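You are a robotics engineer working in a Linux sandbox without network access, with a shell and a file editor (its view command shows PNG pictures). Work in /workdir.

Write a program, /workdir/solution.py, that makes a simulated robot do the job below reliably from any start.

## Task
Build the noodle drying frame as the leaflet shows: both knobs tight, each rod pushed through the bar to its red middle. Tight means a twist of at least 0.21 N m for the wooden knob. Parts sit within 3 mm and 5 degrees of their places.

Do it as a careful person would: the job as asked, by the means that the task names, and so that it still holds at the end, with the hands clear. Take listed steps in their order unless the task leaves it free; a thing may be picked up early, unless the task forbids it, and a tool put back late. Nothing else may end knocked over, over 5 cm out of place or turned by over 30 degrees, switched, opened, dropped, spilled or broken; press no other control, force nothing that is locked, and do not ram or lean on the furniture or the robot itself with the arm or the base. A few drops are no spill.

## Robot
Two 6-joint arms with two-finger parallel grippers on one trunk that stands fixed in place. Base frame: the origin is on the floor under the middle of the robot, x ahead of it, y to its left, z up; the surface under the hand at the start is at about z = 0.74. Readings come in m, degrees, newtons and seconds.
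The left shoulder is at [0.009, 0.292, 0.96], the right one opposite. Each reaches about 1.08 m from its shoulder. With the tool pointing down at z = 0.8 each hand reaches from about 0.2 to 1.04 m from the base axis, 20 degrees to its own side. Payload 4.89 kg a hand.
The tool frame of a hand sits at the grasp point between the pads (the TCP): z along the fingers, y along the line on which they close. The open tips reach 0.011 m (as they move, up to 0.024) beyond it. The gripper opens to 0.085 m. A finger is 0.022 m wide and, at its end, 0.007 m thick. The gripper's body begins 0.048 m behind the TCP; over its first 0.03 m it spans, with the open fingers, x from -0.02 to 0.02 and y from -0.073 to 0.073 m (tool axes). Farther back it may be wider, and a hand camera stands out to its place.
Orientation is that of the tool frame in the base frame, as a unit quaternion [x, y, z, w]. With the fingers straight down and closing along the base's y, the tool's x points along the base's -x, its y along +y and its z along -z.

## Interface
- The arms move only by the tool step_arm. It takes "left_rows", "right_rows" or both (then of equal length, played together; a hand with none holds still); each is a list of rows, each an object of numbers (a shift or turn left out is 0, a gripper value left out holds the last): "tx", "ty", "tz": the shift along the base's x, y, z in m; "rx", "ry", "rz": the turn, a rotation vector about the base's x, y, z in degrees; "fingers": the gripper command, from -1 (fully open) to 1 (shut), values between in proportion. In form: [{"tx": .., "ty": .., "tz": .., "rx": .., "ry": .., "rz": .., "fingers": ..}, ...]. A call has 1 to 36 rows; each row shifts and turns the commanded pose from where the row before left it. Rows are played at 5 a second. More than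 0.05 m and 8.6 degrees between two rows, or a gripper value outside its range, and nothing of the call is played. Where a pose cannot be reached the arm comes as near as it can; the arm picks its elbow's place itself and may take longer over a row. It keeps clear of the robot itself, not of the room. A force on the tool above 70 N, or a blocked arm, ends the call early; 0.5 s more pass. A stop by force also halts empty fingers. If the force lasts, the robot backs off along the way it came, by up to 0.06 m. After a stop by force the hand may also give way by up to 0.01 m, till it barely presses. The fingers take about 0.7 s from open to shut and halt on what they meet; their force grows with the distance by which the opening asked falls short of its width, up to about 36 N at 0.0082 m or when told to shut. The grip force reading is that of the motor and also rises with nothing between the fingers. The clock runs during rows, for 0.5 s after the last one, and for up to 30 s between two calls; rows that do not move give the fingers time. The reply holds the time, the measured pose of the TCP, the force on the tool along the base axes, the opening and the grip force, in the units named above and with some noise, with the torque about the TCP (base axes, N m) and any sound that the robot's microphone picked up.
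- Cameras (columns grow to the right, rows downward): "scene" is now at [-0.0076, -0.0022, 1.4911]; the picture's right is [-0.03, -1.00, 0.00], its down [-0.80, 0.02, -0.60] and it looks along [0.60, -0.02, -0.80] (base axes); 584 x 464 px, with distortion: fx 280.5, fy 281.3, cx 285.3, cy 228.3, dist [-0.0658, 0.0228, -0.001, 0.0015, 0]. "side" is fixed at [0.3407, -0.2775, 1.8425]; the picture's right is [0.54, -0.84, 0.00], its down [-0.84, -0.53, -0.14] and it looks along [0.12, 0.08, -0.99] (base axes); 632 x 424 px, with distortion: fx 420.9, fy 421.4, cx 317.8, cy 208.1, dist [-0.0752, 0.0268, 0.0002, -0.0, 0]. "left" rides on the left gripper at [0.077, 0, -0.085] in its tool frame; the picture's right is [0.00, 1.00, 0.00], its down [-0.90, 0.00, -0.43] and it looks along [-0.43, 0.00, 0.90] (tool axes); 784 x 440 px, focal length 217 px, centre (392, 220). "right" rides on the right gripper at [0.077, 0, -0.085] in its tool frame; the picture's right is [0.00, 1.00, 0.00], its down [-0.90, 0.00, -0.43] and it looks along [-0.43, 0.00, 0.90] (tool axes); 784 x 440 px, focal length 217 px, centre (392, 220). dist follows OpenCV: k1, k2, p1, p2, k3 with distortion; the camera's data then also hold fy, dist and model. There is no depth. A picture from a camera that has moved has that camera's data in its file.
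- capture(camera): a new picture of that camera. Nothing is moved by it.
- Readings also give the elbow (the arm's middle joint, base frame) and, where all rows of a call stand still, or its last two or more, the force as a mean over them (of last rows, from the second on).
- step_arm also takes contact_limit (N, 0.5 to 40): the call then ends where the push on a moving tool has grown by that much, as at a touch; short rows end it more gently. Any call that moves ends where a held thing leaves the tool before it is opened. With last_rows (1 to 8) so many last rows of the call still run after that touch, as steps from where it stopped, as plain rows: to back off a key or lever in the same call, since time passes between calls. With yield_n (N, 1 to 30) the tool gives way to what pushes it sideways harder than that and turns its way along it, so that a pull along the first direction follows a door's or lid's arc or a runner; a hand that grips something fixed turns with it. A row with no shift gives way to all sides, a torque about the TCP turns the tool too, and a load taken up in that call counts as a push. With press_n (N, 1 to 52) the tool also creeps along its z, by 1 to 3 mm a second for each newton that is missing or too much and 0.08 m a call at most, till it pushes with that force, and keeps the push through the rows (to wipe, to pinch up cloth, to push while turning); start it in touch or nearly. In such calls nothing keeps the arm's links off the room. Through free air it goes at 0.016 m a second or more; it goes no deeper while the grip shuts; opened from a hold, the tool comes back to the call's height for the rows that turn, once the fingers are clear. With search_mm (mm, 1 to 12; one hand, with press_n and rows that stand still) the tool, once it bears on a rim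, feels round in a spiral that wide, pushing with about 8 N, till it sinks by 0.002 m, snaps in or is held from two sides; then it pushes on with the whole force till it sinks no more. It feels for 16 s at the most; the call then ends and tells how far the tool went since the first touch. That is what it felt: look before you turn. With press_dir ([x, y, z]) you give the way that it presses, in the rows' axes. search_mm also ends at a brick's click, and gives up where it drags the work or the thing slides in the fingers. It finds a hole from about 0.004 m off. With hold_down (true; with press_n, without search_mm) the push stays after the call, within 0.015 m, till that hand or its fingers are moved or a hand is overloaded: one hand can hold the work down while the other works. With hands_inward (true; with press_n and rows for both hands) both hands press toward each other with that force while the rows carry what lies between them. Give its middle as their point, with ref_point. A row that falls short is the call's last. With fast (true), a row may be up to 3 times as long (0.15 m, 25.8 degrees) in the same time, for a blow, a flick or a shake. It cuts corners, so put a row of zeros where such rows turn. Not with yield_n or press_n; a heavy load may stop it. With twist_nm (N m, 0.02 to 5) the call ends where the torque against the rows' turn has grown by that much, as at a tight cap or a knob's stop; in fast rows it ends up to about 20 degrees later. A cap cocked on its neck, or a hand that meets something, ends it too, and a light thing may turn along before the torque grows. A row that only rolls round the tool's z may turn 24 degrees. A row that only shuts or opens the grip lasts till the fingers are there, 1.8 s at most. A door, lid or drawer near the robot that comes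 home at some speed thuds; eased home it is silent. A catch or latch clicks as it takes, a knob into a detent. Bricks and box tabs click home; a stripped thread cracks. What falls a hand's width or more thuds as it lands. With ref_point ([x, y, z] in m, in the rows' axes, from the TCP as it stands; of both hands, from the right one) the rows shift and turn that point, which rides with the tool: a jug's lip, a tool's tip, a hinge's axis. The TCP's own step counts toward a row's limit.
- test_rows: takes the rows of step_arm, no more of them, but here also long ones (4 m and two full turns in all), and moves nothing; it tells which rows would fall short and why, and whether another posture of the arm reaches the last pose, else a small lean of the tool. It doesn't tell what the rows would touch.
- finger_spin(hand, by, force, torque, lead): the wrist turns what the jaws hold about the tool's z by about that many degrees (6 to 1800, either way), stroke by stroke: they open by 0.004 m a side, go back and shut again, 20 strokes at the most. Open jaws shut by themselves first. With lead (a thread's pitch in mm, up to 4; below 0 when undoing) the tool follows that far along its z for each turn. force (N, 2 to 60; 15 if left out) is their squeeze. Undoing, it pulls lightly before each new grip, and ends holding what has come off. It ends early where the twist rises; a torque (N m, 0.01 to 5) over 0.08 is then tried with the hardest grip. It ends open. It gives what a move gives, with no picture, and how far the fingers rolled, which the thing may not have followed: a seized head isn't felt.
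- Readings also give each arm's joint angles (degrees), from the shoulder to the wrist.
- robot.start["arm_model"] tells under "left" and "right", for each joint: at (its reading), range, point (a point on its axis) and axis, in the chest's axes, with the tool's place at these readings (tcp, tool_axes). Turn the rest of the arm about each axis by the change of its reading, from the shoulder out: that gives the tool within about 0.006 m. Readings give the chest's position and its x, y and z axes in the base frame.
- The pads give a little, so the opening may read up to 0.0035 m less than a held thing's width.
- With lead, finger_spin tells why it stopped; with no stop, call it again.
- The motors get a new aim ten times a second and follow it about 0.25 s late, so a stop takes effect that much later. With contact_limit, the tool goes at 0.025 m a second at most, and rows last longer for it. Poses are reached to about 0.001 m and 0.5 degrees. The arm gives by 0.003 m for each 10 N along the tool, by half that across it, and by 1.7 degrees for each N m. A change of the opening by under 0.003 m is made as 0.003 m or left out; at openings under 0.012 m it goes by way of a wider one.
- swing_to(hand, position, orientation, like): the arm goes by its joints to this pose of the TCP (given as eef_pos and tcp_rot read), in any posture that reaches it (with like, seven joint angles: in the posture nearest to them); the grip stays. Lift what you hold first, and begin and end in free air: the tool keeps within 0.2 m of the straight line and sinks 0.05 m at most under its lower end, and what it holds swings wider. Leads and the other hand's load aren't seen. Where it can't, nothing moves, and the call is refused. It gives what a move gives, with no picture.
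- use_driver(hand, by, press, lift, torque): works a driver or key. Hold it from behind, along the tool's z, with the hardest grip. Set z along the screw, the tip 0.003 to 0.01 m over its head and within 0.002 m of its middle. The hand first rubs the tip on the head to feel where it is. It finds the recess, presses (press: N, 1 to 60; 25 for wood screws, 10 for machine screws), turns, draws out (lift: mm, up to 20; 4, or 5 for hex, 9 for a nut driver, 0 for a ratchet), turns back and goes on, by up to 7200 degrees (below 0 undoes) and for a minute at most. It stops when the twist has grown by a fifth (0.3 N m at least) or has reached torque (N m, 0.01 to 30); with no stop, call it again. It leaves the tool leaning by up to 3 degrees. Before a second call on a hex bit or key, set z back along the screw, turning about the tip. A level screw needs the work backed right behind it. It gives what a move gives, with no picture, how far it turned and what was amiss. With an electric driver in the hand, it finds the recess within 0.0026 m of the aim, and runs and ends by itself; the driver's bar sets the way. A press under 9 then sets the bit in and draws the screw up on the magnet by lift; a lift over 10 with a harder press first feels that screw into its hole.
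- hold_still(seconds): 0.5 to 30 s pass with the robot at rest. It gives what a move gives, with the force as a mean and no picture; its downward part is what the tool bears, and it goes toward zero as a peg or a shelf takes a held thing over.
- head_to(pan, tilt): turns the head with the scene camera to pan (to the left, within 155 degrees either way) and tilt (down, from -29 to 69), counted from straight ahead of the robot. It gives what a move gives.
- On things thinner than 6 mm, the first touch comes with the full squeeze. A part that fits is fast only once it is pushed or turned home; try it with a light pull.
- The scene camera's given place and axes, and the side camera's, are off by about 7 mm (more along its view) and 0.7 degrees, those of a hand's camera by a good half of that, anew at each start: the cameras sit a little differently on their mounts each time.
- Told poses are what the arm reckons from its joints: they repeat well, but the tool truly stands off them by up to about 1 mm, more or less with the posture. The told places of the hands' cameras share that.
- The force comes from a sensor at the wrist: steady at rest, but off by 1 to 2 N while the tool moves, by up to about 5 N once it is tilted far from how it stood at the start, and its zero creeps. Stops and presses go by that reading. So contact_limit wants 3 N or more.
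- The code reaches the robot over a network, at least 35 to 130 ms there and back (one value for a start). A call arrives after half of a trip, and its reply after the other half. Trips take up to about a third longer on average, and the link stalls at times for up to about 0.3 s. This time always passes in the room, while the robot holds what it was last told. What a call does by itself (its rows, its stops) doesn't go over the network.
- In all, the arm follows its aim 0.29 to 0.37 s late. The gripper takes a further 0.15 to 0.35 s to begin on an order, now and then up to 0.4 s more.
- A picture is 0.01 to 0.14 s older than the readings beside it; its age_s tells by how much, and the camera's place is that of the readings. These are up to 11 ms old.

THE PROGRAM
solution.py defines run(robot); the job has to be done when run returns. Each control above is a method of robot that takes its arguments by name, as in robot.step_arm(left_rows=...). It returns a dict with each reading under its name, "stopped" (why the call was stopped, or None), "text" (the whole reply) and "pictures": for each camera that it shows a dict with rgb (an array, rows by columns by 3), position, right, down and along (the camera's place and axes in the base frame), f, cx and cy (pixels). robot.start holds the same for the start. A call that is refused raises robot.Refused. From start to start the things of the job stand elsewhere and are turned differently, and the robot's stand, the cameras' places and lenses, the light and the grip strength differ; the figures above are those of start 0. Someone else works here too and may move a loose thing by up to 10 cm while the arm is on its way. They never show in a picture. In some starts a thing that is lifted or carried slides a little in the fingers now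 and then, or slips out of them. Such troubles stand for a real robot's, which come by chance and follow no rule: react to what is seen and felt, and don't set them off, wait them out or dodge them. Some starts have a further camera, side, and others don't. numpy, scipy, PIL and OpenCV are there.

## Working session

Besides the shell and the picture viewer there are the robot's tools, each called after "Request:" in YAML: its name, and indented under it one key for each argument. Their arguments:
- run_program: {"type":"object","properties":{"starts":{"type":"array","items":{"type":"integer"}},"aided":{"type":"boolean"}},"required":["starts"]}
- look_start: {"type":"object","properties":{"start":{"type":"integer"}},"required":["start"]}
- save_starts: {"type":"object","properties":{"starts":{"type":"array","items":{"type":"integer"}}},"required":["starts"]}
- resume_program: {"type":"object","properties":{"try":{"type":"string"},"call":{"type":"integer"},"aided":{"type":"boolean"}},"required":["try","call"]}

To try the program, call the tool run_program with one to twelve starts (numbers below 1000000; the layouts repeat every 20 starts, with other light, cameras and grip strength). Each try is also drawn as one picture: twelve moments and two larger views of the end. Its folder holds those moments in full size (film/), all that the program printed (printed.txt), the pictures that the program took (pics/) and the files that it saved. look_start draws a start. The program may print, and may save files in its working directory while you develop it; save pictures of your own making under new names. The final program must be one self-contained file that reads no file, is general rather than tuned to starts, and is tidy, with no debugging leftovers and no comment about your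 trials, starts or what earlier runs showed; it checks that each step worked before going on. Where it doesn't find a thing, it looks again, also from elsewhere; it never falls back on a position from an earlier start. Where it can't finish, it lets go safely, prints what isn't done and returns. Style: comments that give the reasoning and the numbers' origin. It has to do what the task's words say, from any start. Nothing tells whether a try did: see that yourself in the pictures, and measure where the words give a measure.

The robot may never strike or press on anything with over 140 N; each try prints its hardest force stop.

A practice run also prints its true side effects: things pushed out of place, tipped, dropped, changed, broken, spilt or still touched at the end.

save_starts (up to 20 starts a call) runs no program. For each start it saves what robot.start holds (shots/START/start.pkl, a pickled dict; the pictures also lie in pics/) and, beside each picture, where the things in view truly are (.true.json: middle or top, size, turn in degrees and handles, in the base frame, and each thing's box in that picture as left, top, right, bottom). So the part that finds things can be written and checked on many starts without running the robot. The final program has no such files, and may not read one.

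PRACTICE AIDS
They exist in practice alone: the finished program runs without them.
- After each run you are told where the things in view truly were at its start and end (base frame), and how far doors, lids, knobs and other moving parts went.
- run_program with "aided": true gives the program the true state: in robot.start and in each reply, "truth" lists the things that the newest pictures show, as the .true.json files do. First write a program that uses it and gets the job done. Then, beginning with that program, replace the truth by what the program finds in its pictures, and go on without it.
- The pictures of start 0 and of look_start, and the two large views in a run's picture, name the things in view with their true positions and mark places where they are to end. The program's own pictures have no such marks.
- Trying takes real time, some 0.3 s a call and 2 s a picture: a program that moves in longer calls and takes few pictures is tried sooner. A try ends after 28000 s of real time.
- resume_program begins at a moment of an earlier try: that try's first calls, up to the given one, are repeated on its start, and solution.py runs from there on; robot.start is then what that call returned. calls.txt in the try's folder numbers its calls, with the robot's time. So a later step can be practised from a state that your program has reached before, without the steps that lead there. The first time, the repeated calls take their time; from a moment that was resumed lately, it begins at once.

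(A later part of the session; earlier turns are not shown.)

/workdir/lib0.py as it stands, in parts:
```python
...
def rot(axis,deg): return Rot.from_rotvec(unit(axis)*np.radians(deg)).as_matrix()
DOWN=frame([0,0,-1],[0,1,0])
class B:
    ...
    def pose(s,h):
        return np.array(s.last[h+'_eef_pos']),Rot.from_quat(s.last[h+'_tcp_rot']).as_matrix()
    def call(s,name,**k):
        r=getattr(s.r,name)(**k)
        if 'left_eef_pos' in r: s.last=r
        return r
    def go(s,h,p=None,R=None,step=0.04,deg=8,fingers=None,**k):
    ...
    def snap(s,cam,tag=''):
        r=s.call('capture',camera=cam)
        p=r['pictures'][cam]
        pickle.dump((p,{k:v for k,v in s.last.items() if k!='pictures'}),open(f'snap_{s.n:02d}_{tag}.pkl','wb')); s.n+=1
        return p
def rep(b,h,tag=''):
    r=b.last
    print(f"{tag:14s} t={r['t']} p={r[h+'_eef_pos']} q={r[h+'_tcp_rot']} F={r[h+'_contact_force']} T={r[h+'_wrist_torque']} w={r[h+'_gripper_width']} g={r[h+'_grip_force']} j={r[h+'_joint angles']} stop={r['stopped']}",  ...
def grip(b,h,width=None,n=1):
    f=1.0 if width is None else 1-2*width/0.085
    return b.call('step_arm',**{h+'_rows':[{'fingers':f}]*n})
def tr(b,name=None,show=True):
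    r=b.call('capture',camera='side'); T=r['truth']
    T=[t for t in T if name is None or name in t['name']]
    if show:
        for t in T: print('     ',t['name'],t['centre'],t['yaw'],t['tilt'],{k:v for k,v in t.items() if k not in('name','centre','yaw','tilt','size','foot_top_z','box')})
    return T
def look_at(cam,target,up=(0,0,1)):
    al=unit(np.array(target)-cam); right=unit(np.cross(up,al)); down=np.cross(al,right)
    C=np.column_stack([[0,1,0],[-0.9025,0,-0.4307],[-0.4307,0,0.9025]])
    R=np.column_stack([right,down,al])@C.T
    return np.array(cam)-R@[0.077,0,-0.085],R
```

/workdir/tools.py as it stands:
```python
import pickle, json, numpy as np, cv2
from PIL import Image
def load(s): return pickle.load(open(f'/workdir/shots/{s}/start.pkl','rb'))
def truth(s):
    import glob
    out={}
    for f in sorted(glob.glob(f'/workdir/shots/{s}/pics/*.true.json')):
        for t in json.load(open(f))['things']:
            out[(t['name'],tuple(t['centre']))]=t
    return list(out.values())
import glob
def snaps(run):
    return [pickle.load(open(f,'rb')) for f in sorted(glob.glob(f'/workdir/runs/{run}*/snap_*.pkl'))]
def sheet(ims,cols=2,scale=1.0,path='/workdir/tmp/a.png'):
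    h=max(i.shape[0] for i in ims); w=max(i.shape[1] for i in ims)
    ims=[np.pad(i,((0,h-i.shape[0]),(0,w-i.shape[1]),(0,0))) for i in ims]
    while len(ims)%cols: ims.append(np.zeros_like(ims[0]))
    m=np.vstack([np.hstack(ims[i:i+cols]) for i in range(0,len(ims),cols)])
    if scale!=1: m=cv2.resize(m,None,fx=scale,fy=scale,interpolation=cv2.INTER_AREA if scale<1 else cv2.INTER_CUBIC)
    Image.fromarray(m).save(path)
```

View /workdir/tmp/a.png

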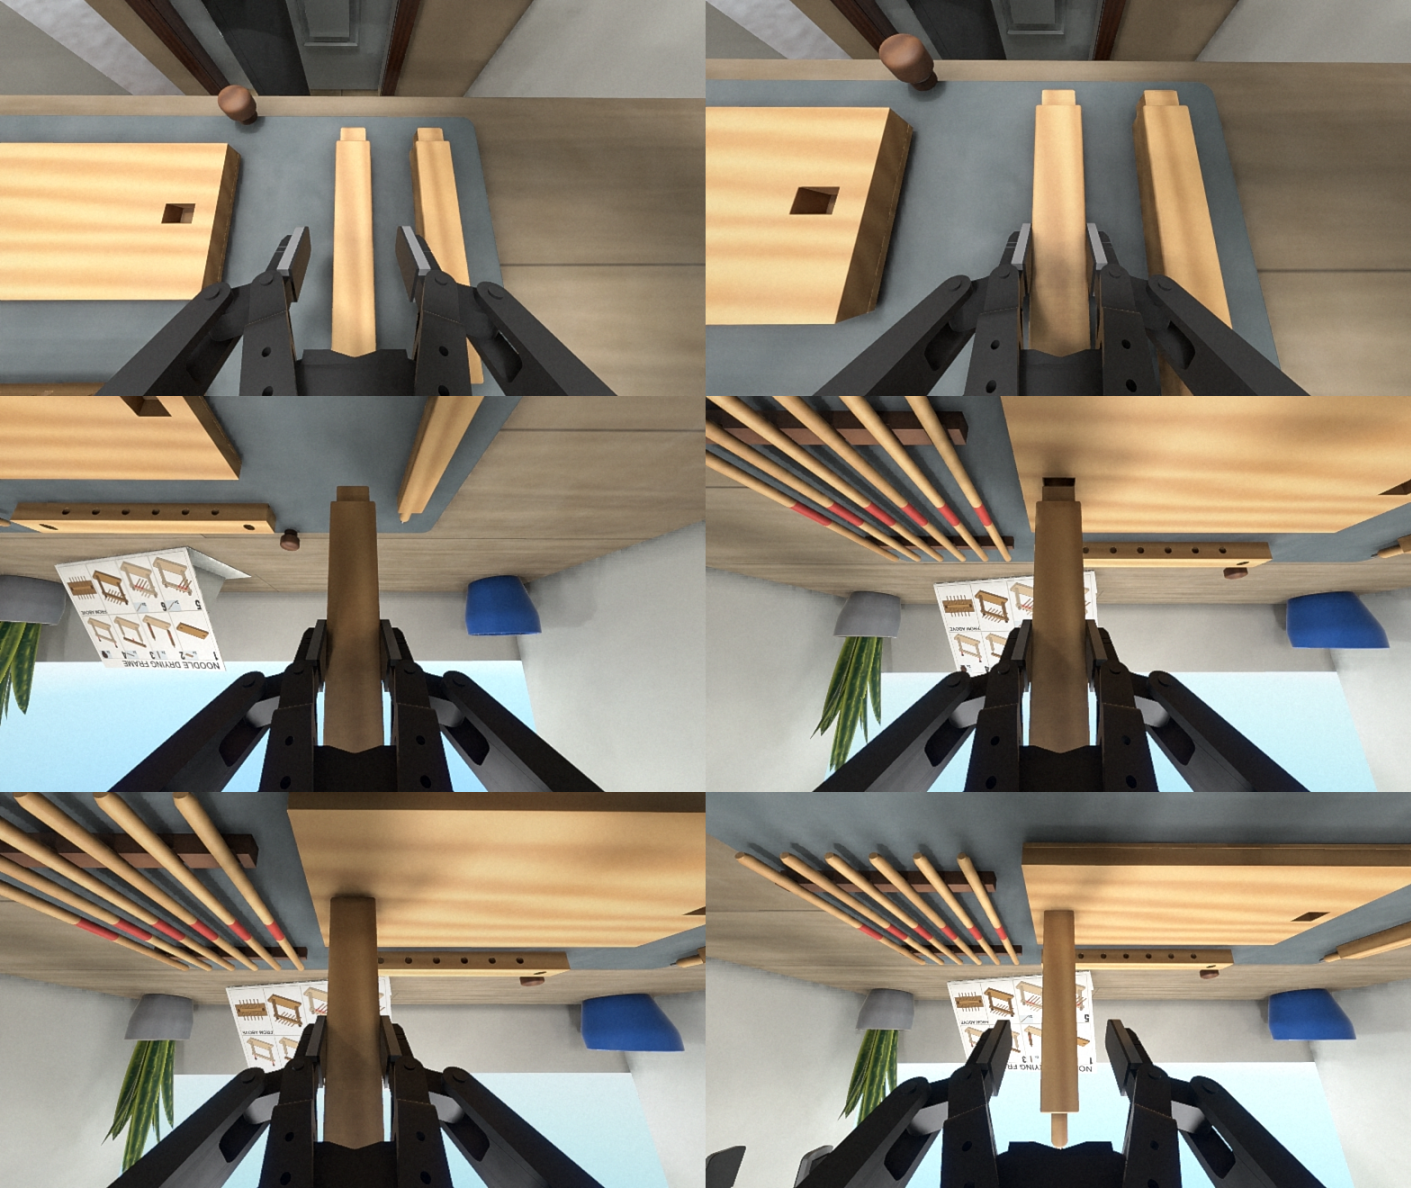

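```bash
cd /workdir; cat >> lib0.py <<'E'
def fine(b,h,p,R,tol=0.0003,n=3):
    for i in range(n):
        b.go(h,p,R); b.call('step_arm',**{h+'_rows':[{}]})
        if np.linalg.norm(b.pose(h)[0]-p)<tol: break
def near(T,p): return min(T,key=lambda t:np.linalg.norm(np.array(t['centre'])-p))
E
cat lib0.py > solution.py; cat >> solution.py <<'E'
def run(robot):
    b=B(robot); h='left'
    R0=rot([0,0,1],-90)@DOWN
    b.go(h,[0.65,0.0,1.08],R0,fingers=-0.4)
    for z in (0.9,0.84,0.82):
        t=tr(b,'bar')[0]; c=np.array(t['centre']); Rg=rot([0,0,1],t['yaw'])@DOWN
        b.go(h,[c[0],c[1],z],Rg); b.snap(h)
    t=tr(b,'bar')[0]; c=np.array(t['centre'])
    b.go(h,[c[0],c[1],0.781],Rg,contact_limit=5); rep(b,h,'down'); grip(b,h); rep(b,h,'grip'); b.snap(h)
    c=np.array(tr(b,'bar')[0]['centre']); p,R=b.pose(h); off=R.T@(c-p)
    b.go(h,[c[0]+0.03,c[1],0.85]); b.go(h,[c[0]+0.03,c[1],1.05]); rep(b,h,'lift'); tr(b,'bar')
    tgt=np.array([0.505,-0.05,0.984])-R0@off
    b.go(h,tgt+[0,0,0.05],R0); fine(b,h,tgt+[0,0,0.04],R0); rep(b,h,'over'); tr(b,'bar'); b.snap(h)
    p,R=look_at([0.42,-0.33,1.06],[0.505,-0.17,1.0]); b.go('right',p,R); rep(b,'right','look'); b.snap('right'); b.snap('scene')
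    for k in range(16):
        b.call('step_arm',left_rows=[{'tz':-0.003},{},{}]); rep(b,h,'in%d'%k)
        if abs(b.last['left_contact_force'][2])>15: break
    tr(b,'bar'); b.snap('right')
    grip(b,h,0.06); p,R=b.pose(h); b.go(h,p+[0,0,0.1]); tr(b,'bar'); tr(b,'post')
    for kp,my in [([0.706,0.13,0.769],-0.19),([0.392,0.119,0.769],0.09)]:
        b.go(h,[kp[0],kp[1]+0.1,1.1],DOWN)
        Rg=DOWN if my<0 else rot([0,0,1],0)@DOWN
        for z in (0.9,0.83):
            c=np.array(near(tr(b,'knob'),kp)['centre']); b.go(h,[c[0],c[1],z],Rg,fingers=-0.3)
        c=np.array(near(tr(b,'knob'),kp)['centre']); b.snap(h)
        fine(b,h,np.array([c[0],c[1],0.784]),Rg); grip(b,h); rep(b,h,'grip'); b.snap(h)
        c=np.array(near(tr(b,'knob'),c)['centre']); p,R=b.pose(h); off=R.T@(c-p)
        b.go(h,[c[0],c[1],1.08]); tr(b,'knob')
        tgt=np.array([0.505,my,0.998+0.0155])-DOWN@off
        b.go(h,tgt+[0,0,0.04],DOWN); fine(b,h,tgt+[0,0,0.014],DOWN); rep(b,h,'over'); tr(b,'knob'); b.snap(h); b.snap('right')
        for k in range(10):
            b.call('step_arm',left_rows=[{'tz':-0.0015},{},{}]); rep(b,h,'in%d'%k)
            if abs(b.last['left_contact_force'][2])>5: break
        tr(b,'knob'); b.snap('right')
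        for k in range(4):
            r=b.call('finger_spin',hand=h,by=720,force=20,torque=0.3,lead=1.0); rep(b,h,'spin'); print([l for l in r['text'].split('\n') if not l.startswith(('left_','right_','chest','head'))]); tr(b,'knob'); b.snap('right')
            if r['stopped']: break
        grip(b,h,0.06); p,R=b.pose(h); b.go(h,p+[0,0,0.07]); tr(b,'')
E
```

```text
(no output)
```

Request:
resume_program:
  try: "003_start0"
  call: 93
  aided: true

```text
start 0: the program ran to its end; ended at 615 s after 152 calls; force stops 0; side effects: none; picture: runs/004_start0/film.png
truly, at the start (base frame, m): frame post middle [0.539, 0.31, 0.766], turned -90.0 degrees; frame post middle [0.539, 0.235, 0.766], turned -90.0 degrees; holed bar middle [0.65, -0.05, 0.768], turned -90.0 degrees; drying rod middle [0.55, -0.268, 0.771], turned -90.0 degrees; drying rod middle [0.55, -0.303, 0.771], turned -90.0 degrees; drying rod middle [0.55, -0.338, 0.771], turned -90.0 degrees; drying rod middle [0.55, -0.373, 0.771], turned -90.0 degrees; drying rod middle [0.55, -0.408, 0.771], turned -90.0 degrees; drying rod middle [0.55, -0.443, 0.771], turned -90.0 degrees; wooden knob middle [0.392, 0.119, 0.769], turned -152.0 degrees; wooden knob middle [0.706, 0.13, 0.769], turned 92.0 degrees; frame base middle [0.505, -0.05, 0.767], turned -90.0 degrees; noodle frame board middle [0.55, -0.05, 0.755], turned -90.0 degrees; noodle drying frame leaflet middle [0.918, -0.294, 0.873], turned -77.0 degrees
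truly, at the end (base frame, m): frame post middle [0.505, 0.09, 0.884], turned -92.0 degrees; frame post middle [0.505, -0.19, 0.884], turned -92.0 degrees; holed bar middle [0.505, -0.05, 0.984], turned -90.0 degrees; drying rod middle [0.55, -0.268, 0.771], turned -90.0 degrees; drying rod middle [0.55, -0.303, 0.771], turned -90.0 degrees; drying rod middle [0.55, -0.338, 0.771], turned -90.0 degrees; drying rod middle [0.55, -0.373, 0.771], turned -90.0 degrees; drying rod middle [0.55, -0.408, 0.771], turned -90.0 degrees; drying rod middle [0.55, -0.443, 0.771], turned -90.0 degrees; wooden knob middle [0.505, 0.09, 1.013], turned -172.0 degrees; wooden knob middle [0.505, -0.19, 1.013], turned 83.0 degrees; frame base middle [0.505, -0.05, 0.767], turned -90.0 degrees; noodle frame board middle [0.55, -0.05, 0.755], turned -90.0 degrees
.1, 0.11, -0.01] w=0.0316 g=36.1 j=[22.6, 8.0, 0.0, 97.5, 105.7, 90.0, 22.4] stop=None {}
      wooden knob [0.505, 0.09, 1.019] -152.0 0 {}
      wooden knob [0.505, -0.19, 1.013] 83.0 0 {}
spin           t=485.9 p=[0.5064, 0.0893, 1.0332] q=[0.001, 1.0, -0.004, 0.001] F=[-0.3, 0.2, -0.7] T=[-0.02, -0.04, -0.02] w=0.046 g=0.1 j=[22.4, 8.1, 0.0, 97.6, 105.9, 89.6, 22.3] stop=None {'fingers rolled': 720.0, 'strokes': 6}
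['t: 485.9', 'fingers rolled: 720.0', 'strokes: 6']
      wooden knob [0.505, 0.089, 1.017] -151.0 0 {}
      wooden knob [0.505, -0.19, 1.013] 83.0 0 {}
spin           t=541.6 p=[0.5052, 0.0898, 1.0316] q=[0.001, 1.0, -0.009, 0.0] F=[0.0, -0.2, -0.6] T=[0.06, 0.0, -0.01] w=0.046 g=0.1 j=[22.1, 7.9, 0.0, 98.2, 106.5, 89.0, 22.0] stop=None {'fingers rolled': 720.0, 'strokes': 6}
['t: 541.6', 'fingers rolled: 720.0', 'strokes: 6']
      wooden knob [0.505, 0.089, 1.015] -150.0 0 {}
      wooden knob [0.505, -0.19, 1.013] 83.0 0 {}
spin           t=598.0 p=[0.5045, 0.0904, 1.0298] q=[0.001, 1.0, -0.009, -0.001] F=[-0.3, -0.3, -0.6] T=[0.05, -0.04, -0.01] w=0.046 g=0.1 j=[22.1, 7.9, 0.0, 98.4, 106.5, 89.0, 22.0] stop=None {'fingers rolled': 720.0, 'strokes': 6}
['t: 598.0', 'fingers rolled: 720.0', 'strokes: 6']
      wooden knob [0.505, 0.09, 1.013] -150.0 0 {}
      wooden knob [0.504, -0.19, 1.013] 83.0 0 {}
spin           t=612.0 p=[0.5045, 0.0908, 1.0302] q=[0.19, 0.982, -0.011, 0.001] F=[-0.2, -0.1, -0.4] T=[0.03, -0.03, -0.02] w=0.046 g=0.0 j=[22.0, 7.8, 0.0, 98.4, 106.5, 88.8, 0.0] stop=the twist at the wrist rose to the torque asked for {'fingers rolled': 14.0, 'strokes': 2}
['t: 612.0', 'fingers rolled: 14.0', 'strokes: 2', 'stopped: the twist at the wrist rose to the torque asked for']
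      wooden knob [0.505, 0.09, 1.013] -172.0 0 {}
      wooden knob [0.505, -0.19, 1.013] 83.0 0 {}
      frame post [0.505, 0.09, 0.884] -92.0 0 {}
      frame post [0.505, -0.19, 0.884] -92.0 0 {}
      holed bar [0.505, -0.05, 0.984] -90.0 0 {}
      drying rod [0.55, -0.268, 0.771] -90.0 90 {}
      drying rod [0.55, -0.303, 0.771] -90.0 90 {}
      drying rod [0.55, -0.338, 0.771] -90.0 90 {}
      drying rod [0.55, -0.373, 0.771] -90.0 90 {}
      drying rod [0.55, -0.408, 0.771] -90.0 90 {}
      drying rod [0.55, -0.443, 0.771] -90.0 90 {}
      wooden knob [0.505, 0.09, 1.013] -172.0 0 {}
      wooden knob [0.505, -0.19, 1.013] 83.0 0 {}
      frame base [0.505, -0.05, 0.767] -90.0 0 {}
      noodle frame board [0.55, -0.05, 0.755] -90.0 0 {}
```

```bash
cd /workdir; grep -v '^      \(drying\|noodle\)' runs/004_start0/printed.txt | sed 's/ j=\[[^]]*\]//; s/ stop=None {}//' | cut -c1-200 | head -85; python3 -c "
from tools import *
S=snaps('004'); print(len(S)); sheet([S[i][0]['rgb'] for i in (2,3,4,5,9,10,11,12)],2,0.9)"
```

```text
      holed bar [0.65, -0.05, 0.768] -90.0 0 {}
      holed bar [0.65, -0.05, 0.768] -90.0 0 {}
      holed bar [0.65, -0.05, 0.768] -90.0 0 {}
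      holed bar [0.65, -0.05, 0.768] -90.0 0 {}
down           t=108.4 p=[0.65, -0.0499, 0.7817] q=[0.707, 0.707, -0.001, -0.001] F=[0.0, 0.4, 0.6] T=[-0.04, -0.01, -0.03] w=0.06 g=0.0
grip           t=110.0 p=[0.65, -0.0499, 0.7819] q=[0.707, 0.707, -0.001, -0.001] F=[-0.4, 0.8, 0.6] T=[-0.08, -0.06, -0.04] w=0.03 g=35.9
      holed bar [0.649, -0.05, 0.768] -90.0 0 {}
lift           t=113.1 p=[0.6796, -0.0507, 1.0496] q=[0.707, 0.707, 0.0, 0.0] F=[0.0, 0.4, -1.8] T=[-0.02, 0.0, -0.04] w=0.03 g=35.6
      holed bar [0.679, -0.051, 1.036] -90.0 0 {}
over           t=120.1 p=[0.5069, -0.0493, 1.0385] q=[0.707, 0.707, 0.0, 0.001] F=[0.0, 0.2, -1.6] T=[-0.01, 0.0, -0.01] w=0.03 g=36.0
      holed bar [0.506, -0.049, 1.025] -90.0 0 {}
look           t=122.9 p=[0.474, -0.2287, 1.0575] q=[-0.475, 0.788, 0.199, 0.338] F=[-0.5, -0.6, -0.1] T=[0.04, -0.07, 0.0] w=0.0852 g=0.1
in0            t=124.3 p=[0.5067, -0.0491, 1.0352] q=[0.707, 0.707, 0.0, 0.001] F=[0.2, 0.2, -1.9] T=[0.0, 0.03, 0.02] w=0.03 g=35.9
in1            t=125.6 p=[0.5066, -0.0493, 1.0321] q=[0.707, 0.707, 0.0, 0.001] F=[0.1, 0.4, -1.9] T=[-0.03, 0.02, -0.02] w=0.03 g=36.2
in2            t=126.9 p=[0.5067, -0.0494, 1.0291] q=[0.707, 0.707, 0.0, 0.001] F=[0.1, 0.3, -1.6] T=[-0.01, 0.03, 0.0] w=0.03 g=35.8
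in3            t=128.1 p=[0.5068, -0.0492, 1.0261] q=[0.707, 0.707, 0.0, 0.001] F=[0.1, 0.4, -1.3] T=[-0.06, 0.01, -0.02] w=0.03 g=35.8
in4            t=129.4 p=[0.5067, -0.0492, 1.0233] q=[0.707, 0.707, 0.0, 0.001] F=[-0.1, 0.2, -1.5] T=[0.0, -0.02, 0.0] w=0.03 g=35.6
in5            t=130.7 p=[0.5067, -0.0493, 1.0204] q=[0.707, 0.707, 0.0, 0.001] F=[-0.4, 0.3, -1.9] T=[-0.05, -0.03, 0.01] w=0.03 g=35.5
in6            t=132.0 p=[0.5068, -0.0494, 1.017] q=[0.707, 0.707, 0.0, 0.001] F=[-0.1, -0.1, -1.5] T=[0.03, -0.01, -0.01] w=0.03 g=35.9
in7            t=133.3 p=[0.5068, -0.0494, 1.014] q=[0.707, 0.707, 0.0, 0.001] F=[0.0, 0.1, -1.7] T=[0.0, 0.02, -0.01] w=0.03 g=35.6
in8            t=134.5 p=[0.5066, -0.0497, 1.0112] q=[0.707, 0.707, 0.0, 0.001] F=[0.0, 0.3, -1.4] T=[-0.04, 0.02, -0.02] w=0.03 g=35.7
in9            t=135.8 p=[0.5064, -0.0496, 1.008] q=[0.707, 0.707, 0.0, 0.001] F=[0.0, 0.2, -1.6] T=[-0.02, 0.0, -0.03] w=0.03 g=35.9
in10           t=137.1 p=[0.5063, -0.0495, 1.0053] q=[0.707, 0.707, 0.0, 0.001] F=[0.2, 0.2, -1.7] T=[0.01, 0.03, -0.01] w=0.03 g=35.8
in11           t=138.4 p=[0.5066, -0.0496, 1.0022] q=[0.707, 0.707, 0.0, 0.001] F=[0.0, 0.3, -1.2] T=[-0.05, 0.01, -0.02] w=0.03 g=35.3
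in12           t=139.7 p=[0.5065, -0.0497, 0.9991] q=[0.707, 0.707, 0.0, 0.001] F=[-0.2, 0.3, -1.4] T=[-0.02, -0.02, -0.01] w=0.03 g=35.6
in13           t=140.9 p=[0.5064, -0.0497, 0.9978] q=[0.707, 0.707, 0.0, 0.0] F=[-0.7, 0.4, 2.9] T=[0.0, 0.02, 0.01] w=0.03 g=36.0
in14           t=142.2 p=[0.5063, -0.0497, 0.9978] q=[0.707, 0.707, 0.0, 0.0] F=[-1.3, 1.3, 9.6] T=[-0.02, 0.11, 0.0] w=0.03 g=35.7
in15           t=143.5 p=[0.5063, -0.0497, 0.9977] q=[0.707, 0.707, 0.0, 0.0] F=[-1.7, 1.7, 15.7] T=[0.08, 0.18, 0.01] w=0.03 g=35.6
      holed bar [0.506, -0.05, 0.984] -90.0 0 {}
      holed bar [0.506, -0.05, 0.984] -90.0 0 {}
      frame post [0.505, 0.09, 0.884] -90.0 0 {}
      frame post [0.505, -0.19, 0.884] -90.0 0 {}
      wooden knob [0.392, 0.119, 0.769] -152.0 0 {}
      wooden knob [0.706, 0.13, 0.769] 92.0 0 {}
      wooden knob [0.392, 0.119, 0.769] -152.0 0 {}
      wooden knob [0.706, 0.13, 0.769] 92.0 0 {}
      wooden knob [0.392, 0.119, 0.769] -152.0 0 {}
      wooden knob [0.706, 0.13, 0.769] 92.0 0 {}
grip           t=160.2 p=[0.7061, 0.1308, 0.7833] q=[0.001, 1.0, -0.003, -0.001] F=[0.5, 0.2, 0.6] T=[-0.01, 0.05, 0.0] w=0.0316 g=35.7
      wooden knob [0.392, 0.119, 0.769] -152.0 0 {}
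      wooden knob [0.706, 0.131, 0.77] 92.0 0 {}
      wooden knob [0.392, 0.119, 0.769] -152.0 0 {}
      wooden knob [0.705, 0.13, 1.061] 99.0 1 {}
over           t=170.5 p=[0.5049, -0.1908, 1.0399] q=[0.0, 1.0, 0.001, 0.002] F=[-0.3, 0.8, -2.2] T=[0.02, -0.02, 0.01] w=0.0316 g=35.7
      wooden knob [0.392, 0.119, 0.769] -152.0 0 {}
      wooden knob [0.505, -0.191, 1.02] 99.0 0 {}
in0            t=172.0 p=[0.5049, -0.1907, 1.0396] q=[0.0, 1.0, 0.001, 0.002] F=[0.0, 1.1, 2.3] T=[0.02, -0.02, 0.02] w=0.0316 g=35.4
in1            t=173.3 p=[0.5048, -0.1906, 1.0396] q=[0.0, 1.0, 0.0, 0.002] F=[-0.2, 1.0, 4.9] T=[0.01, -0.04, 0.0] w=0.0316 g=36.2
in2            t=174.6 p=[0.5048, -0.1905, 1.0396] q=[0.0, 1.0, 0.0, 0.004] F=[0.0, 0.9, 7.2] T=[0.01, -0.01, 0.0] w=0.0316 g=35.9
      wooden knob [0.392, 0.119, 0.769] -152.0 0 {}
      wooden knob [0.505, -0.191, 1.019] 99.0 0 {}
spin           t=235.8 p=[0.5035, -0.1905, 1.0408] q=[1.0, 0.002, 0.007, 0.008] F=[-0.2, 1.3, 1.9] T=[-0.16, -0.05, -0.02] w=0.0464 g=0.0 stop=None {'fingers rolled': 720.0, 'strokes': 7}
['t: 235.8', 'fingers rolled: 720.0', 'strokes: 7']
      wooden knob [0.392, 0.119, 0.769] -152.0 0 {}
      wooden knob [0.505, -0.19, 1.017] 100.0 0 {}
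spin           t=305.1 p=[0.504, -0.1895, 1.0447] q=[0.985, -0.17, 0.004, 0.005] F=[-0.2, 0.4, -0.3] T=[-0.05, -0.03, -0.01] w=0.0852 g=0.0 stop=None {'fingers rolled': 380.0, 'strokes': 3}
['t: 305.1', 'fingers rolled: 380.0', 'strokes: 3']
      wooden knob [0.392, 0.119, 0.769] -152.0 0 {}
      wooden knob [0.505, -0.19, 1.016] 81.0 0 {}
spin           t=358.6 p=[0.5043, -0.1878, 1.0444] q=[0.986, -0.166, 0.002, 0.001] F=[-0.2, 0.4, -0.2] T=[-0.03, -0.05, -0.02] w=0.0452 g=0.0 stop=None {'fingers rolled': 720.0, 'strokes': 5}
['t: 358.6', 'fingers rolled: 720.0', 'strokes: 5']
      wooden knob [0.392, 0.119, 0.769] -152.0 0 {}
      wooden knob [0.505, -0.19, 1.014] 82.0 0 {}
spin           t=396.7 p=[0.5052, -0.1891, 1.0447] q=[0.935, 0.354, 0.005, 0.004] F=[-0.2, 0.5, -0.2] T=[-0.05, -0.02, -0.02] w=0.0448 g=0.0 stop=the twist at the wrist rose to the torque asked for {'
['t: 396.7', 'fingers rolled: 305.0', 'strokes: 4', 'stopped: the twist at the wrist rose to the torque asked for']
      wooden knob [0.392, 0.119, 0.769] -152.0 0 {}
      wooden knob [0.505, -0.19, 1.013] 83.0 0 {}
      frame post [0.505, 0.09, 0.884] -90.0 0 {}
      frame post [0.505, -0.19, 0.884] -92.0 0 {}
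      holed bar [0.505, -0.05, 0.984] -90.0 0 {}
      wooden knob [0.392, 0.119, 0.769] -152.0 0 {}
      wooden knob [0.505, -0.19, 1.013] 83.0 0 {}
      frame base [0.505, -0.05, 0.767] -90.0 0 {}
      wooden knob [0.392, 0.119, 0.769] -152.0 0 {}
      wooden knob [0.505, -0.19, 1.013] 83.0 0 {}
      wooden knob [0.392, 0.119, 0.769] -152.0 0 {}
      wooden knob [0.505, -0.19, 1.013] 83.0 0 {}
      wooden knob [0.392, 0.119, 0.769] -152.0 0 {}
      wooden knob [0.505, -0.19, 1.013] 83.0 0 {}
grip           t=414.2 p=[0.3921, 0.1192, 0.784] q=[0.001, 1.0, 0.0, -0.002] F=[0.0, 0.4, -0.4] T=[-0.05, 0.01, -0.01] w=0.0316 g=35.7
      wooden knob [0.392, 0.119, 0.77] -152.0 0 {}
      wooden knob [0.505, -0.19, 1.013] 83.0 0 {}
      wooden knob [0.392, 0.119, 1.066] -152.0 0 {}
      wooden knob [0.505, -0.19, 1.013] 83.0 0 {}
over           t=423.3 p=[0.5045, 0.09, 1.0414] q=[0.002, 1.0, -0.001, 0.001] F=[-0.1, 0.4, -0.6] T=[-0.01, -0.03, -0.01] w=0.0316 g=35.1
26
```

View /workdir/tmp/a.png

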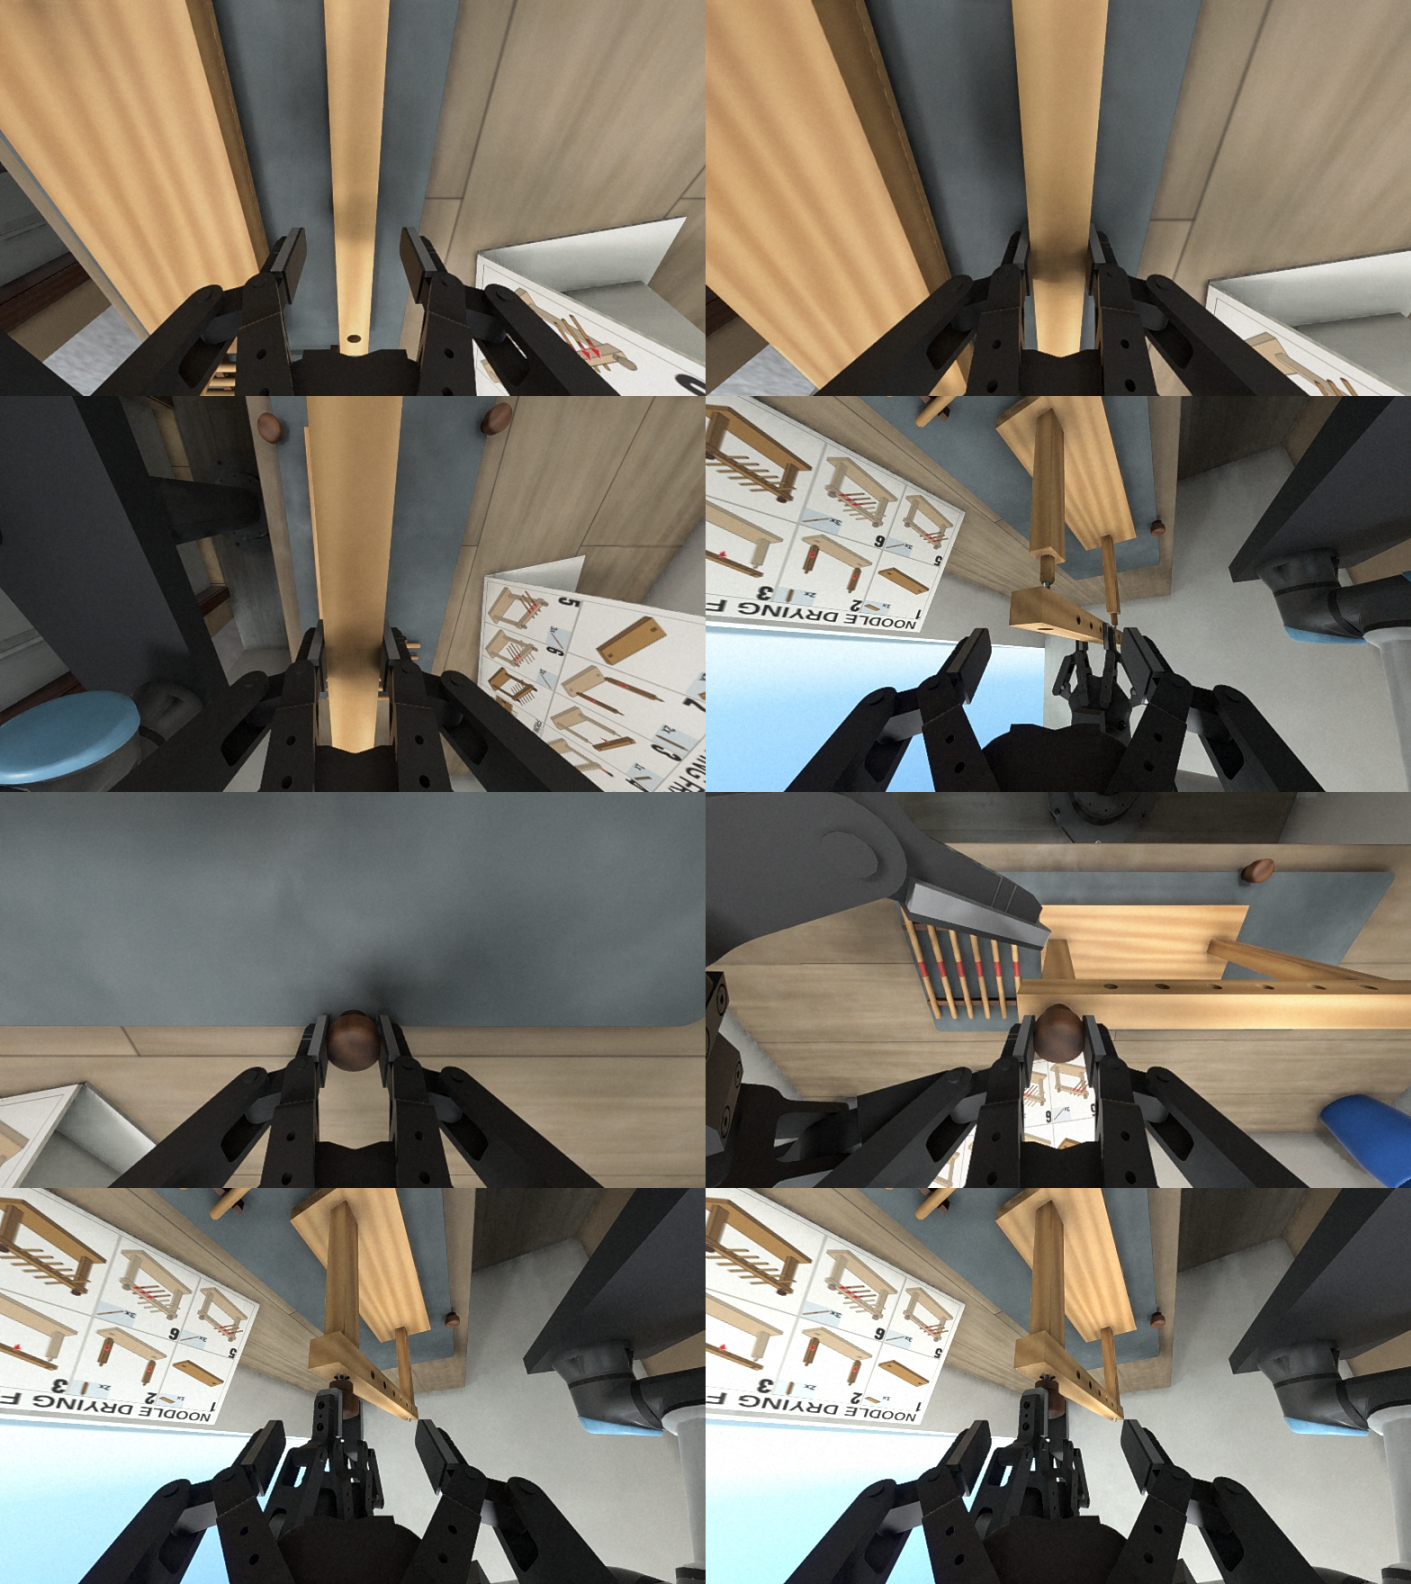

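```bash
cd /workdir; cat > kin0.py <<'E'
from lib0 import *
from tools import load
from scipy.optimize import least_squares
M=load(0)['arm_model']
J=[0,1,3,4,5,6]
def fk(h,q):
    m=M[h]; R=np.eye(3); t=np.array([0,0,.96]); pts=[]
    for j,a in zip(J,q):
        p=np.array(m['point'][j]); pts.append(R@p+t)
        r=rot(m['axis'][j],a-m['at'][j]); t=t+R@(p-r@p); R=R@r
    return R@m['tcp']+t,R@np.array(m['tool_axes']).T,np.array(pts)
def ik(h,p,R,q0=None):
    m=M[h]; q0=np.array(m['at'])[J] if q0 is None else q0
    def f(q):
        a,b,_=fk(h,q); return np.r_[(a-p)*5,Rot.from_matrix(b@R.T).as_rotvec()]
    r=least_squares(f,q0); rg=np.array(m['range'])[J]
    return r.x,r.cost<1e-5,min((r.x-rg[:,0]).min(),(rg[:,1]-r.x).min())
def path(h,p,R,n=6):
    q=np.array(M[h]['at'])[J]; p0,R0,_=fk(h,q); w=Rot.from_matrix(R@R0.T).as_rotvec()
    for s in np.linspace(0,1,n+1)[1:]:
        q,ok,mg=ik(h,p0+s*(np.array(p)-p0),Rot.from_rotvec(w*s).as_matrix()@R0,q)
    return q.round(0),ok,round(mg),fk(h,q)[2][2:].round(2).tolist()
if __name__=='__main__':
    print(path('left',[0.4899, -0.1905, 0.9081],rot([0,1,0],-50)@DOWN))
    for bx,by in [(.505,-.05),(.405,.05),(.505,.15)]:
      for hy in (.1,-.1):
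        hole=np.array([bx-.015,by+hy,.984])
        for up in [(0,0,-1),(1,0,0),(-1,0,0),(0,0,1)]:
            p,R=look_at(hole+[-.08,.17,.02],hole,up)
            print(bx,by,hy,up,(p-hole).round(2),R[:,2].round(2),path('left',p,R))
E
python3 kin0.py
```

```text
(array([ 56.,  41.,  93., 167., 130.,  44.]), np.True_, 40, [[0.21, 0.18, 1.28], [0.36, -0.05, 1.01], [0.26, -0.12, 1.01], [0.38, -0.19, 1.0]])
0.505 -0.05 0.1 (0, 0, -1) [-0.03  0.07 -0.02] [ 0.4  -0.85  0.33] (array([ -9.,  29., 152., 142., -25.,  49.]), np.True_, 12, [[0.26, 0.44, 1.33], [0.26, 0.44, 0.94], [0.28, 0.32, 0.94], [0.4, 0.25, 0.91]])
0.505 -0.05 0.1 (1, 0, 0) [-0.    0.08  0.01] [-0.01 -0.99 -0.12] (array([-12.,  10., 123.,  71.,  14., -62.]), np.True_, 41, [[0.14, 0.43, 1.38], [0.42, 0.49, 1.11], [0.44, 0.37, 1.11], [0.49, 0.28, 1.01]])
0.505 -0.05 0.1 (-1, 0, 0) [-0.06  0.06  0.01] [ 0.77 -0.63 -0.07] (array([  8.,  38., 152., 275.,  59., -98.]), np.True_, -2, [[0.32, 0.38, 1.29], [0.25, 0.39, 0.91], [0.23, 0.26, 0.91], [0.32, 0.2, 1.0]])
0.505 -0.05 0.1 (0, 0, 1) [-0.03  0.07  0.04] [ 0.36 -0.77 -0.52] (array([ -3.,  -8., 143., 167.,  38., -53.]), np.True_, 21, [[0.0, 0.41, 1.38], [0.28, 0.43, 1.1], [0.28, 0.3, 1.1], [0.41, 0.23, 1.1]])
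0.505 -0.05 -0.1 (0, 0, -1) [-0.03  0.07 -0.02] [ 0.4  -0.85  0.33] (array([ 25.,  60., 110., 285.,  53., 195.]), np.True_, -20, [[0.39, 0.26, 1.17], [0.45, 0.23, 0.79], [0.4, 0.11, 0.79], [0.4, 0.05, 0.91]])
0.505 -0.05 -0.1 (1, 0, 0) [-0.    0.08  0.01] [-0.01 -0.99 -0.12] (array([ 14.,  39., 117., 219.,  15.,  64.]), np.True_, 47, [[0.32, 0.35, 1.29], [0.48, 0.31, 0.93], [0.44, 0.19, 0.93], [0.49, 0.08, 1.01]])
0.505 -0.05 -0.1 (-1, 0, 0) [-0.06  0.06  0.01] [ 0.77 -0.63 -0.07] (array([ 44.,  40., 125., 251.,  95., -95.]), np.True_, 22, [[0.25, 0.23, 1.29], [0.32, 0.16, 0.91], [0.23, 0.07, 0.91], [0.32, -0.0, 1.0]])
0.505 -0.05 -0.1 (0, 0, 1) [-0.03  0.07  0.04] [ 0.36 -0.77 -0.52] (array([ 28.,  15., 125., 192.,  59., -22.]), np.True_, 39, [[0.15, 0.36, 1.37], [0.38, 0.25, 1.07], [0.32, 0.13, 1.07], [0.41, 0.03, 1.1]])
0.405 0.05 0.1 (0, 0, -1) [-0.03  0.07 -0.02] [ 0.4  -0.85  0.33] (array([-46.,  26., 150.,  41.,  28., -42.]), np.True_, 14, [[0.2, 0.55, 1.34], [0.22, 0.57, 0.95], [0.31, 0.48, 0.95], [0.3, 0.35, 0.91]])
0.405 0.05 0.1 (1, 0, 0) [-0.    0.08  0.01] [-0.01 -0.99 -0.12] (array([-33.,  -1., 133.,  54.,  34., -80.]), np.True_, 31, [[0.06, 0.41, 1.39], [0.3, 0.57, 1.12], [0.37, 0.46, 1.12], [0.39, 0.38, 1.01]])
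0.405 0.05 0.1 (-1, 0, 0) [-0.06  0.06  0.01] [ 0.77 -0.63 -0.07] (array([ -57.,  269.,  160.,  375.,    9., -239.]), np.False_, -157, [[-0.17, 0.06, 0.95], [0.03, 0.37, 1.09], [0.14, 0.3, 1.09], [0.25, 0.28, 1.0]])
0.405 0.05 0.1 (0, 0, 1) [-0.03  0.07  0.04] [ 0.36 -0.77 -0.52] (array([ -35.,  -49.,  148.,   83.,   33., -109.]), np.True_, 16, [[-0.2, 0.23, 1.24], [0.12, 0.45, 1.18], [0.19, 0.35, 1.18], [0.31, 0.33, 1.1]])
0.405 0.05 -0.1 (0, 0, -1) [-0.03  0.07 -0.02] [ 0.4  -0.85  0.33] (array([ 14.,  21., 153., 113., -43.,  22.]), np.True_, 11, [[0.21, 0.38, 1.36], [0.24, 0.37, 0.97], [0.21, 0.24, 0.97], [0.3, 0.15, 0.91]])
0.405 0.05 -0.1 (1, 0, 0) [-0.    0.08  0.01] [-0.01 -0.99 -0.12] (array([  2.,  14., 146., 172.,   7.,  12.]), np.True_, 18, [[0.16, 0.41, 1.37], [0.29, 0.41, 1.0], [0.29, 0.28, 1.0], [0.39, 0.18, 1.01]])
0.405 0.05 -0.1 (-1, 0, 0) [-0.06  0.06  0.01] [ 0.77 -0.63 -0.07] (array([ 43.,  37., 147., 269.,  94., -95.]), np.True_, 4, [[0.24, 0.24, 1.3], [0.22, 0.26, 0.91], [0.13, 0.17, 0.91], [0.22, 0.1, 1.0]])
0.405 0.05 -0.1 (0, 0, 1) [-0.03  0.07  0.04] [ 0.36 -0.77 -0.52] (array([ 19.,  -6., 147., 190.,  53., -28.]), np.True_, 17, [[0.02, 0.43, 1.38], [0.25, 0.35, 1.08], [0.21, 0.23, 1.08], [0.31, 0.13, 1.1]])
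0.505 0.15 0.1 (0, 0, -1) [-0.03  0.07 -0.02] [ 0.4  -0.85  0.33] (array([-45.,  33., 128.,  25.,  28., -42.]), np.True_, 36, [[0.23, 0.58, 1.32], [0.32, 0.67, 0.95], [0.41, 0.58, 0.95], [0.4, 0.45, 0.91]])
0.505 0.15 0.1 (1, 0, 0) [-0.    0.08  0.01] [-0.01 -0.99 -0.12] (array([-37.,  16., 114.,  50.,  38., -81.]), np.True_, 50, [[0.16, 0.48, 1.37], [0.4, 0.67, 1.12], [0.47, 0.56, 1.12], [0.49, 0.48, 1.01]])
0.505 0.15 0.1 (-1, 0, 0) [-0.06  0.06  0.01] [ 0.77 -0.63 -0.07] (array([ -59.,   98.,  202.,  237.,   10., -249.]), np.True_, -74, [[0.28, 0.78, 0.9], [0.11, 0.49, 1.1], [0.22, 0.42, 1.1], [0.32, 0.4, 1.0]])
0.505 0.15 0.1 (0, 0, 1) [-0.03  0.07  0.04] [ 0.36 -0.77 -0.52] (array([ -40.,  -21.,  136.,   93.,   35., -117.]), np.True_, 28, [[-0.05, 0.31, 1.36], [0.22, 0.54, 1.19], [0.3, 0.45, 1.19], [0.41, 0.43, 1.1]])
0.505 0.15 -0.1 (0, 0, -1) [-0.03  0.07 -0.02] [ 0.4  -0.85  0.33] (array([ -9.,  29., 152., 142., -25.,  49.]), np.True_, 12, [[0.26, 0.44, 1.33], [0.26, 0.44, 0.94], [0.28, 0.32, 0.94], [0.4, 0.25, 0.91]])
0.505 0.15 -0.1 (1, 0, 0) [-0.    0.08  0.01] [-0.01 -0.99 -0.12] (array([-12.,  10., 123.,  71.,  14., -62.]), np.True_, 41, [[0.14, 0.43, 1.38], [0.42, 0.49, 1.11], [0.44, 0.37, 1.11], [0.49, 0.28, 1.01]])
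0.505 0.15 -0.1 (-1, 0, 0) [-0.06  0.06  0.01] [ 0.77 -0.63 -0.07] (array([  8.,  38., 152., 275.,  59., -98.]), np.True_, -2, [[0.32, 0.38, 1.29], [0.25, 0.39, 0.91], [0.23, 0.26, 0.91], [0.32, 0.2, 1.0]])
0.505 0.15 -0.1 (0, 0, 1) [-0.03  0.07  0.04] [ 0.36 -0.77 -0.52] (array([ -3.,  -8., 143., 167.,  38., -53.]), np.True_, 21, [[0.0, 0.41, 1.38], [0.28, 0.43, 1.1], [0.28, 0.3, 1.1], [0.41, 0.23, 1.1]])
```

```bash
cd /workdir; cat lib0.py > solution.py; cat >> solution.py <<'E'
def run(robot):
    b=B(robot); h='right'
    b.go('right',[0.45,-0.36,1.1],DOWN)
    b.go('left',[0.45,0.25,1.12],DOWN)
    b.go('left',[0.46,0.22,0.99],rot([1,0,0],-25)@DOWN); rep(b,'left','vantage'); b.snap('left')
    for ry,hy,gx,dy,dz in [(-0.268,0.05,-0.05,0,0),(-0.303,0.01,-0.05,0.0015,0),(-0.338,-0.03,0.06,0,0.0015),(-0.373,-0.07,-0.05,0.0035,0)]:
        b.go(h,[0.55+gx,ry,0.9],DOWN,fingers=0.4); b.snap(h)
        fine(b,h,np.array([0.55+gx,ry,0.783]),DOWN); grip(b,h); rep(b,h,'grip'); b.snap(h)
        t=near(tr(b,'rod',False),[0.55,ry,0.771]); print(t)
        p,R=b.pose(h); off=R.T@(np.array([0.66,ry,0.771])-p)
        b.go(h,[0.55+gx,ry,0.85]); b.go(h,[0.34+gx,-0.3,0.995]); 
        tgt=np.array([0.4895,hy+dy,0.984+dz])-DOWN@off
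        b.go(h,tgt+[-0.03,0,0],DOWN); b.snap(h); fine(b,h,tgt+[-0.004,0,0],DOWN); rep(b,h,'front'); print(tgt); b.snap(h); b.snap('left')
        print(near(tr(b,'rod',False),[0.38,hy,0.984])); tr(b,'bar')
        x=-0.004; end=0.125 if gx<0 else 0.03
        for s in [0.002]*7+[0.005]*2+[0.0075]*2+[0.015]*6:
            s=min(s,end-x)
            if s<1e-4: break
            b.call('step_arm',right_rows=[{'tx':s/2},{'tx':s/2},{},{}]); x+=s; rep(b,h,'in %.3f'%x)
            if abs(b.last['right_contact_force'][0])>8: break
        tr(b,'bar'); print(near(tr(b,'rod',False),[0.5,hy,0.984])); b.snap('left')
        if dy>0.003 and x<0.1:
            b.go(h,tgt+[-0.02,0,0]); tr(b,'bar'); tr(b,'base'); break
        grip(b,h,0.025); rep(b,h,'open'); p,R=b.pose(h); b.go(h,p+[0,0,0.05]); b.snap('left'); print(near(tr(b,'rod',False),[0.5,hy,0.984]))
        b.go(h,[0.36,-0.3,1.05])
E
```

```text
(no output)
```

Request:
resume_program:
  try: "004_start0"
  call: 152
  aided: true

```text
start 0: the program ran to its end; ended at 341 s after 188 calls; force stops 1, the hardest at 120 N; side effects: nr rod3 is still touched; picture: runs/005_start0/film.png
truly, at the start (base frame, m): frame post middle [0.539, 0.31, 0.766], turned -90.0 degrees; frame post middle [0.539, 0.235, 0.766], turned -90.0 degrees; holed bar middle [0.65, -0.05, 0.768], turned -90.0 degrees; drying rod middle [0.55, -0.268, 0.771], turned -90.0 degrees; drying rod middle [0.55, -0.303, 0.771], turned -90.0 degrees; drying rod middle [0.55, -0.338, 0.771], turned -90.0 degrees; drying rod middle [0.55, -0.373, 0.771], turned -90.0 degrees; drying rod middle [0.55, -0.408, 0.771], turned -90.0 degrees; drying rod middle [0.55, -0.443, 0.771], turned -90.0 degrees; wooden knob middle [0.392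, 0.119, 0.769], turned -152.0 degrees; wooden knob middle [0.706, 0.13, 0.769], turned 92.0 degrees; frame base middle [0.505, -0.05, 0.767], turned -90.0 degrees; noodle frame board middle [0.55, -0.05, 0.755], turned -90.0 degrees; noodle drying frame leaflet middle [0.918, -0.294, 0.873], turned -77.0 degrees
truly, at the end (base frame, m): frame post middle [0.499, 0.091, 0.885], turned -90.0 degrees; frame post middle [0.499, -0.189, 0.885], turned -90.0 degrees; holed bar middle [0.493, -0.049, 0.984], turned -90.0 degrees; drying rod middle [0.409, 0.051, 0.976], turned -90.0 degrees; drying rod middle [0.491, 0.011, 0.984], turned -90.0 degrees; drying rod middle [0.551, -0.338, 0.771], turned -90.0 degrees; drying rod middle [0.36, -0.067, 0.982], turned -90.0 degrees; drying rod middle [0.55, -0.408, 0.771], turned -90.0 degrees; drying rod middle [0.55, -0.443, 0.771], turned -90.0 degrees; wooden knob middle [0.392, 0.119, 0.769], turned -152.0 degrees; wooden knob middle [0.706, 0.13, 0.769], turned 92.0 degrees; frame base middle [0.506, -0.05, 0.767], turned -90.0 degrees; noodle frame board middle [0.55, -0.05, 0.755], turned -90.0 degrees
None {'stops so far': '1, the hardest at 120 N'}
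in 0.006       t=327.5 p=[0.3351, -0.0678, 0.9949] q=[0.001, 1.0, 0.001, -0.002] F=[-0.4, 0.1, 0.1] T=[-0.07, -0.05, -0.04] w=0.0096 g=35.7 j=[34.4, -5.0, 0.0, 116.9, 111.8, 89.8, 34.5] stop=None {'stops so far': '1, the hardest at 120 N'}
in 0.008       t=329.0 p=[0.3373, -0.0679, 0.9953] q=[0.001, 1.0, 0.001, -0.002] F=[-0.1, 0.2, 0.0] T=[-0.08, -0.02, -0.01] w=0.0096 g=35.9 j=[34.3, -4.9, 0.0, 116.7, 111.8, 89.8, 34.4] stop=None {'stops so far': '1, the hardest at 120 N'}
in 0.010       t=330.5 p=[0.3393, -0.0683, 0.9952] q=[0.001, 1.0, 0.001, -0.002] F=[-0.3, 0.1, 0.4] T=[-0.05, -0.07, -0.02] w=0.0096 g=35.7 j=[34.1, -4.7, 0.0, 116.6, 111.8, 89.8, 34.2] stop=None {'stops so far': '1, the hardest at 120 N'}
in 0.015       t=331.9 p=[0.3444, -0.0676, 0.9952] q=[0.001, 1.0, 0.001, -0.001] F=[-0.4, 0.1, 0.3] T=[-0.11, -0.13, -0.07] w=0.0096 g=35.7 j=[33.8, -4.2, 0.0, 116.2, 111.9, 89.9, 33.9] stop=None {'stops so far': '1, the hardest at 120 N'}
in 0.020       t=333.4 p=[0.3488, -0.0679, 0.9951] q=[0.001, 1.0, 0.001, -0.002] F=[-0.1, 0.0, -0.3] T=[-0.08, -0.01, -0.07] w=0.0096 g=36.1 j=[33.4, -3.8, 0.0, 115.7, 111.8, 89.8, 33.6] stop=None {'stops so far': '1, the hardest at 120 N'}
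in 0.028       t=334.9 p=[0.3566, -0.0674, 0.9954] q=[0.002, 1.0, 0.001, -0.003] F=[-0.9, -0.2, -0.2] T=[-0.11, -0.03, -0.09] w=0.0096 g=36.3 j=[32.9, -3.0, 0.0, 115.0, 111.8, 89.8, 33.1] stop=None {'stops so far': '1, the hardest at 120 N'}
in 0.035       t=336.4 p=[0.364, -0.0679, 0.9948] q=[0.002, 1.0, 0.0, -0.002] F=[-0.2, 0.3, -1.4] T=[-0.07, 0.25, -0.02] w=0.0096 g=36.3 j=[32.4, -2.3, 0.0, 114.4, 112.0, 89.8, 32.6] stop=None {'stops so far': '1, the hardest at 120 N'}
in 0.050       t=337.9 p=[0.3777, -0.0681, 0.9969] q=[0.002, 1.0, -0.001, -0.001] F=[-7.0, -1.0, 5.4] T=[-0.16, 0.13, -0.07] w=0.0096 g=35.7 j=[31.5, -1.1, 0.0, 112.9, 111.7, 90.0, 31.7] stop=None {'stops so far': '1, the hardest at 120 N'}
in 0.065       t=339.3 p=[0.391, -0.0678, 1.0001] q=[0.002, 1.0, 0.001, -0.001] F=[-12.0, -2.6, 13.2] T=[-0.12, 0.14, -0.07] w=0.0096 g=35.1 j=[30.6, 0.0, 0.0, 111.4, 111.3, 89.9, 30.8] stop=None {'stops so far': '1, the hardest at 120 N'}
      holed bar [0.543, -0.049, 0.987] -90.0 6 {}
{'name': 'drying rod', 'centre': [0.439, -0.068, 0.99], 'size': [0.01, 0.01, 0.22], 'yaw': -90.0, 'tilt': 89, 'foot_top_z': [0.983, 0.998]}
      holed bar [0.493, -0.049, 0.984] -90.0 3 {}
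      frame base [0.506, -0.05, 0.767] -90.0 0 {}
```

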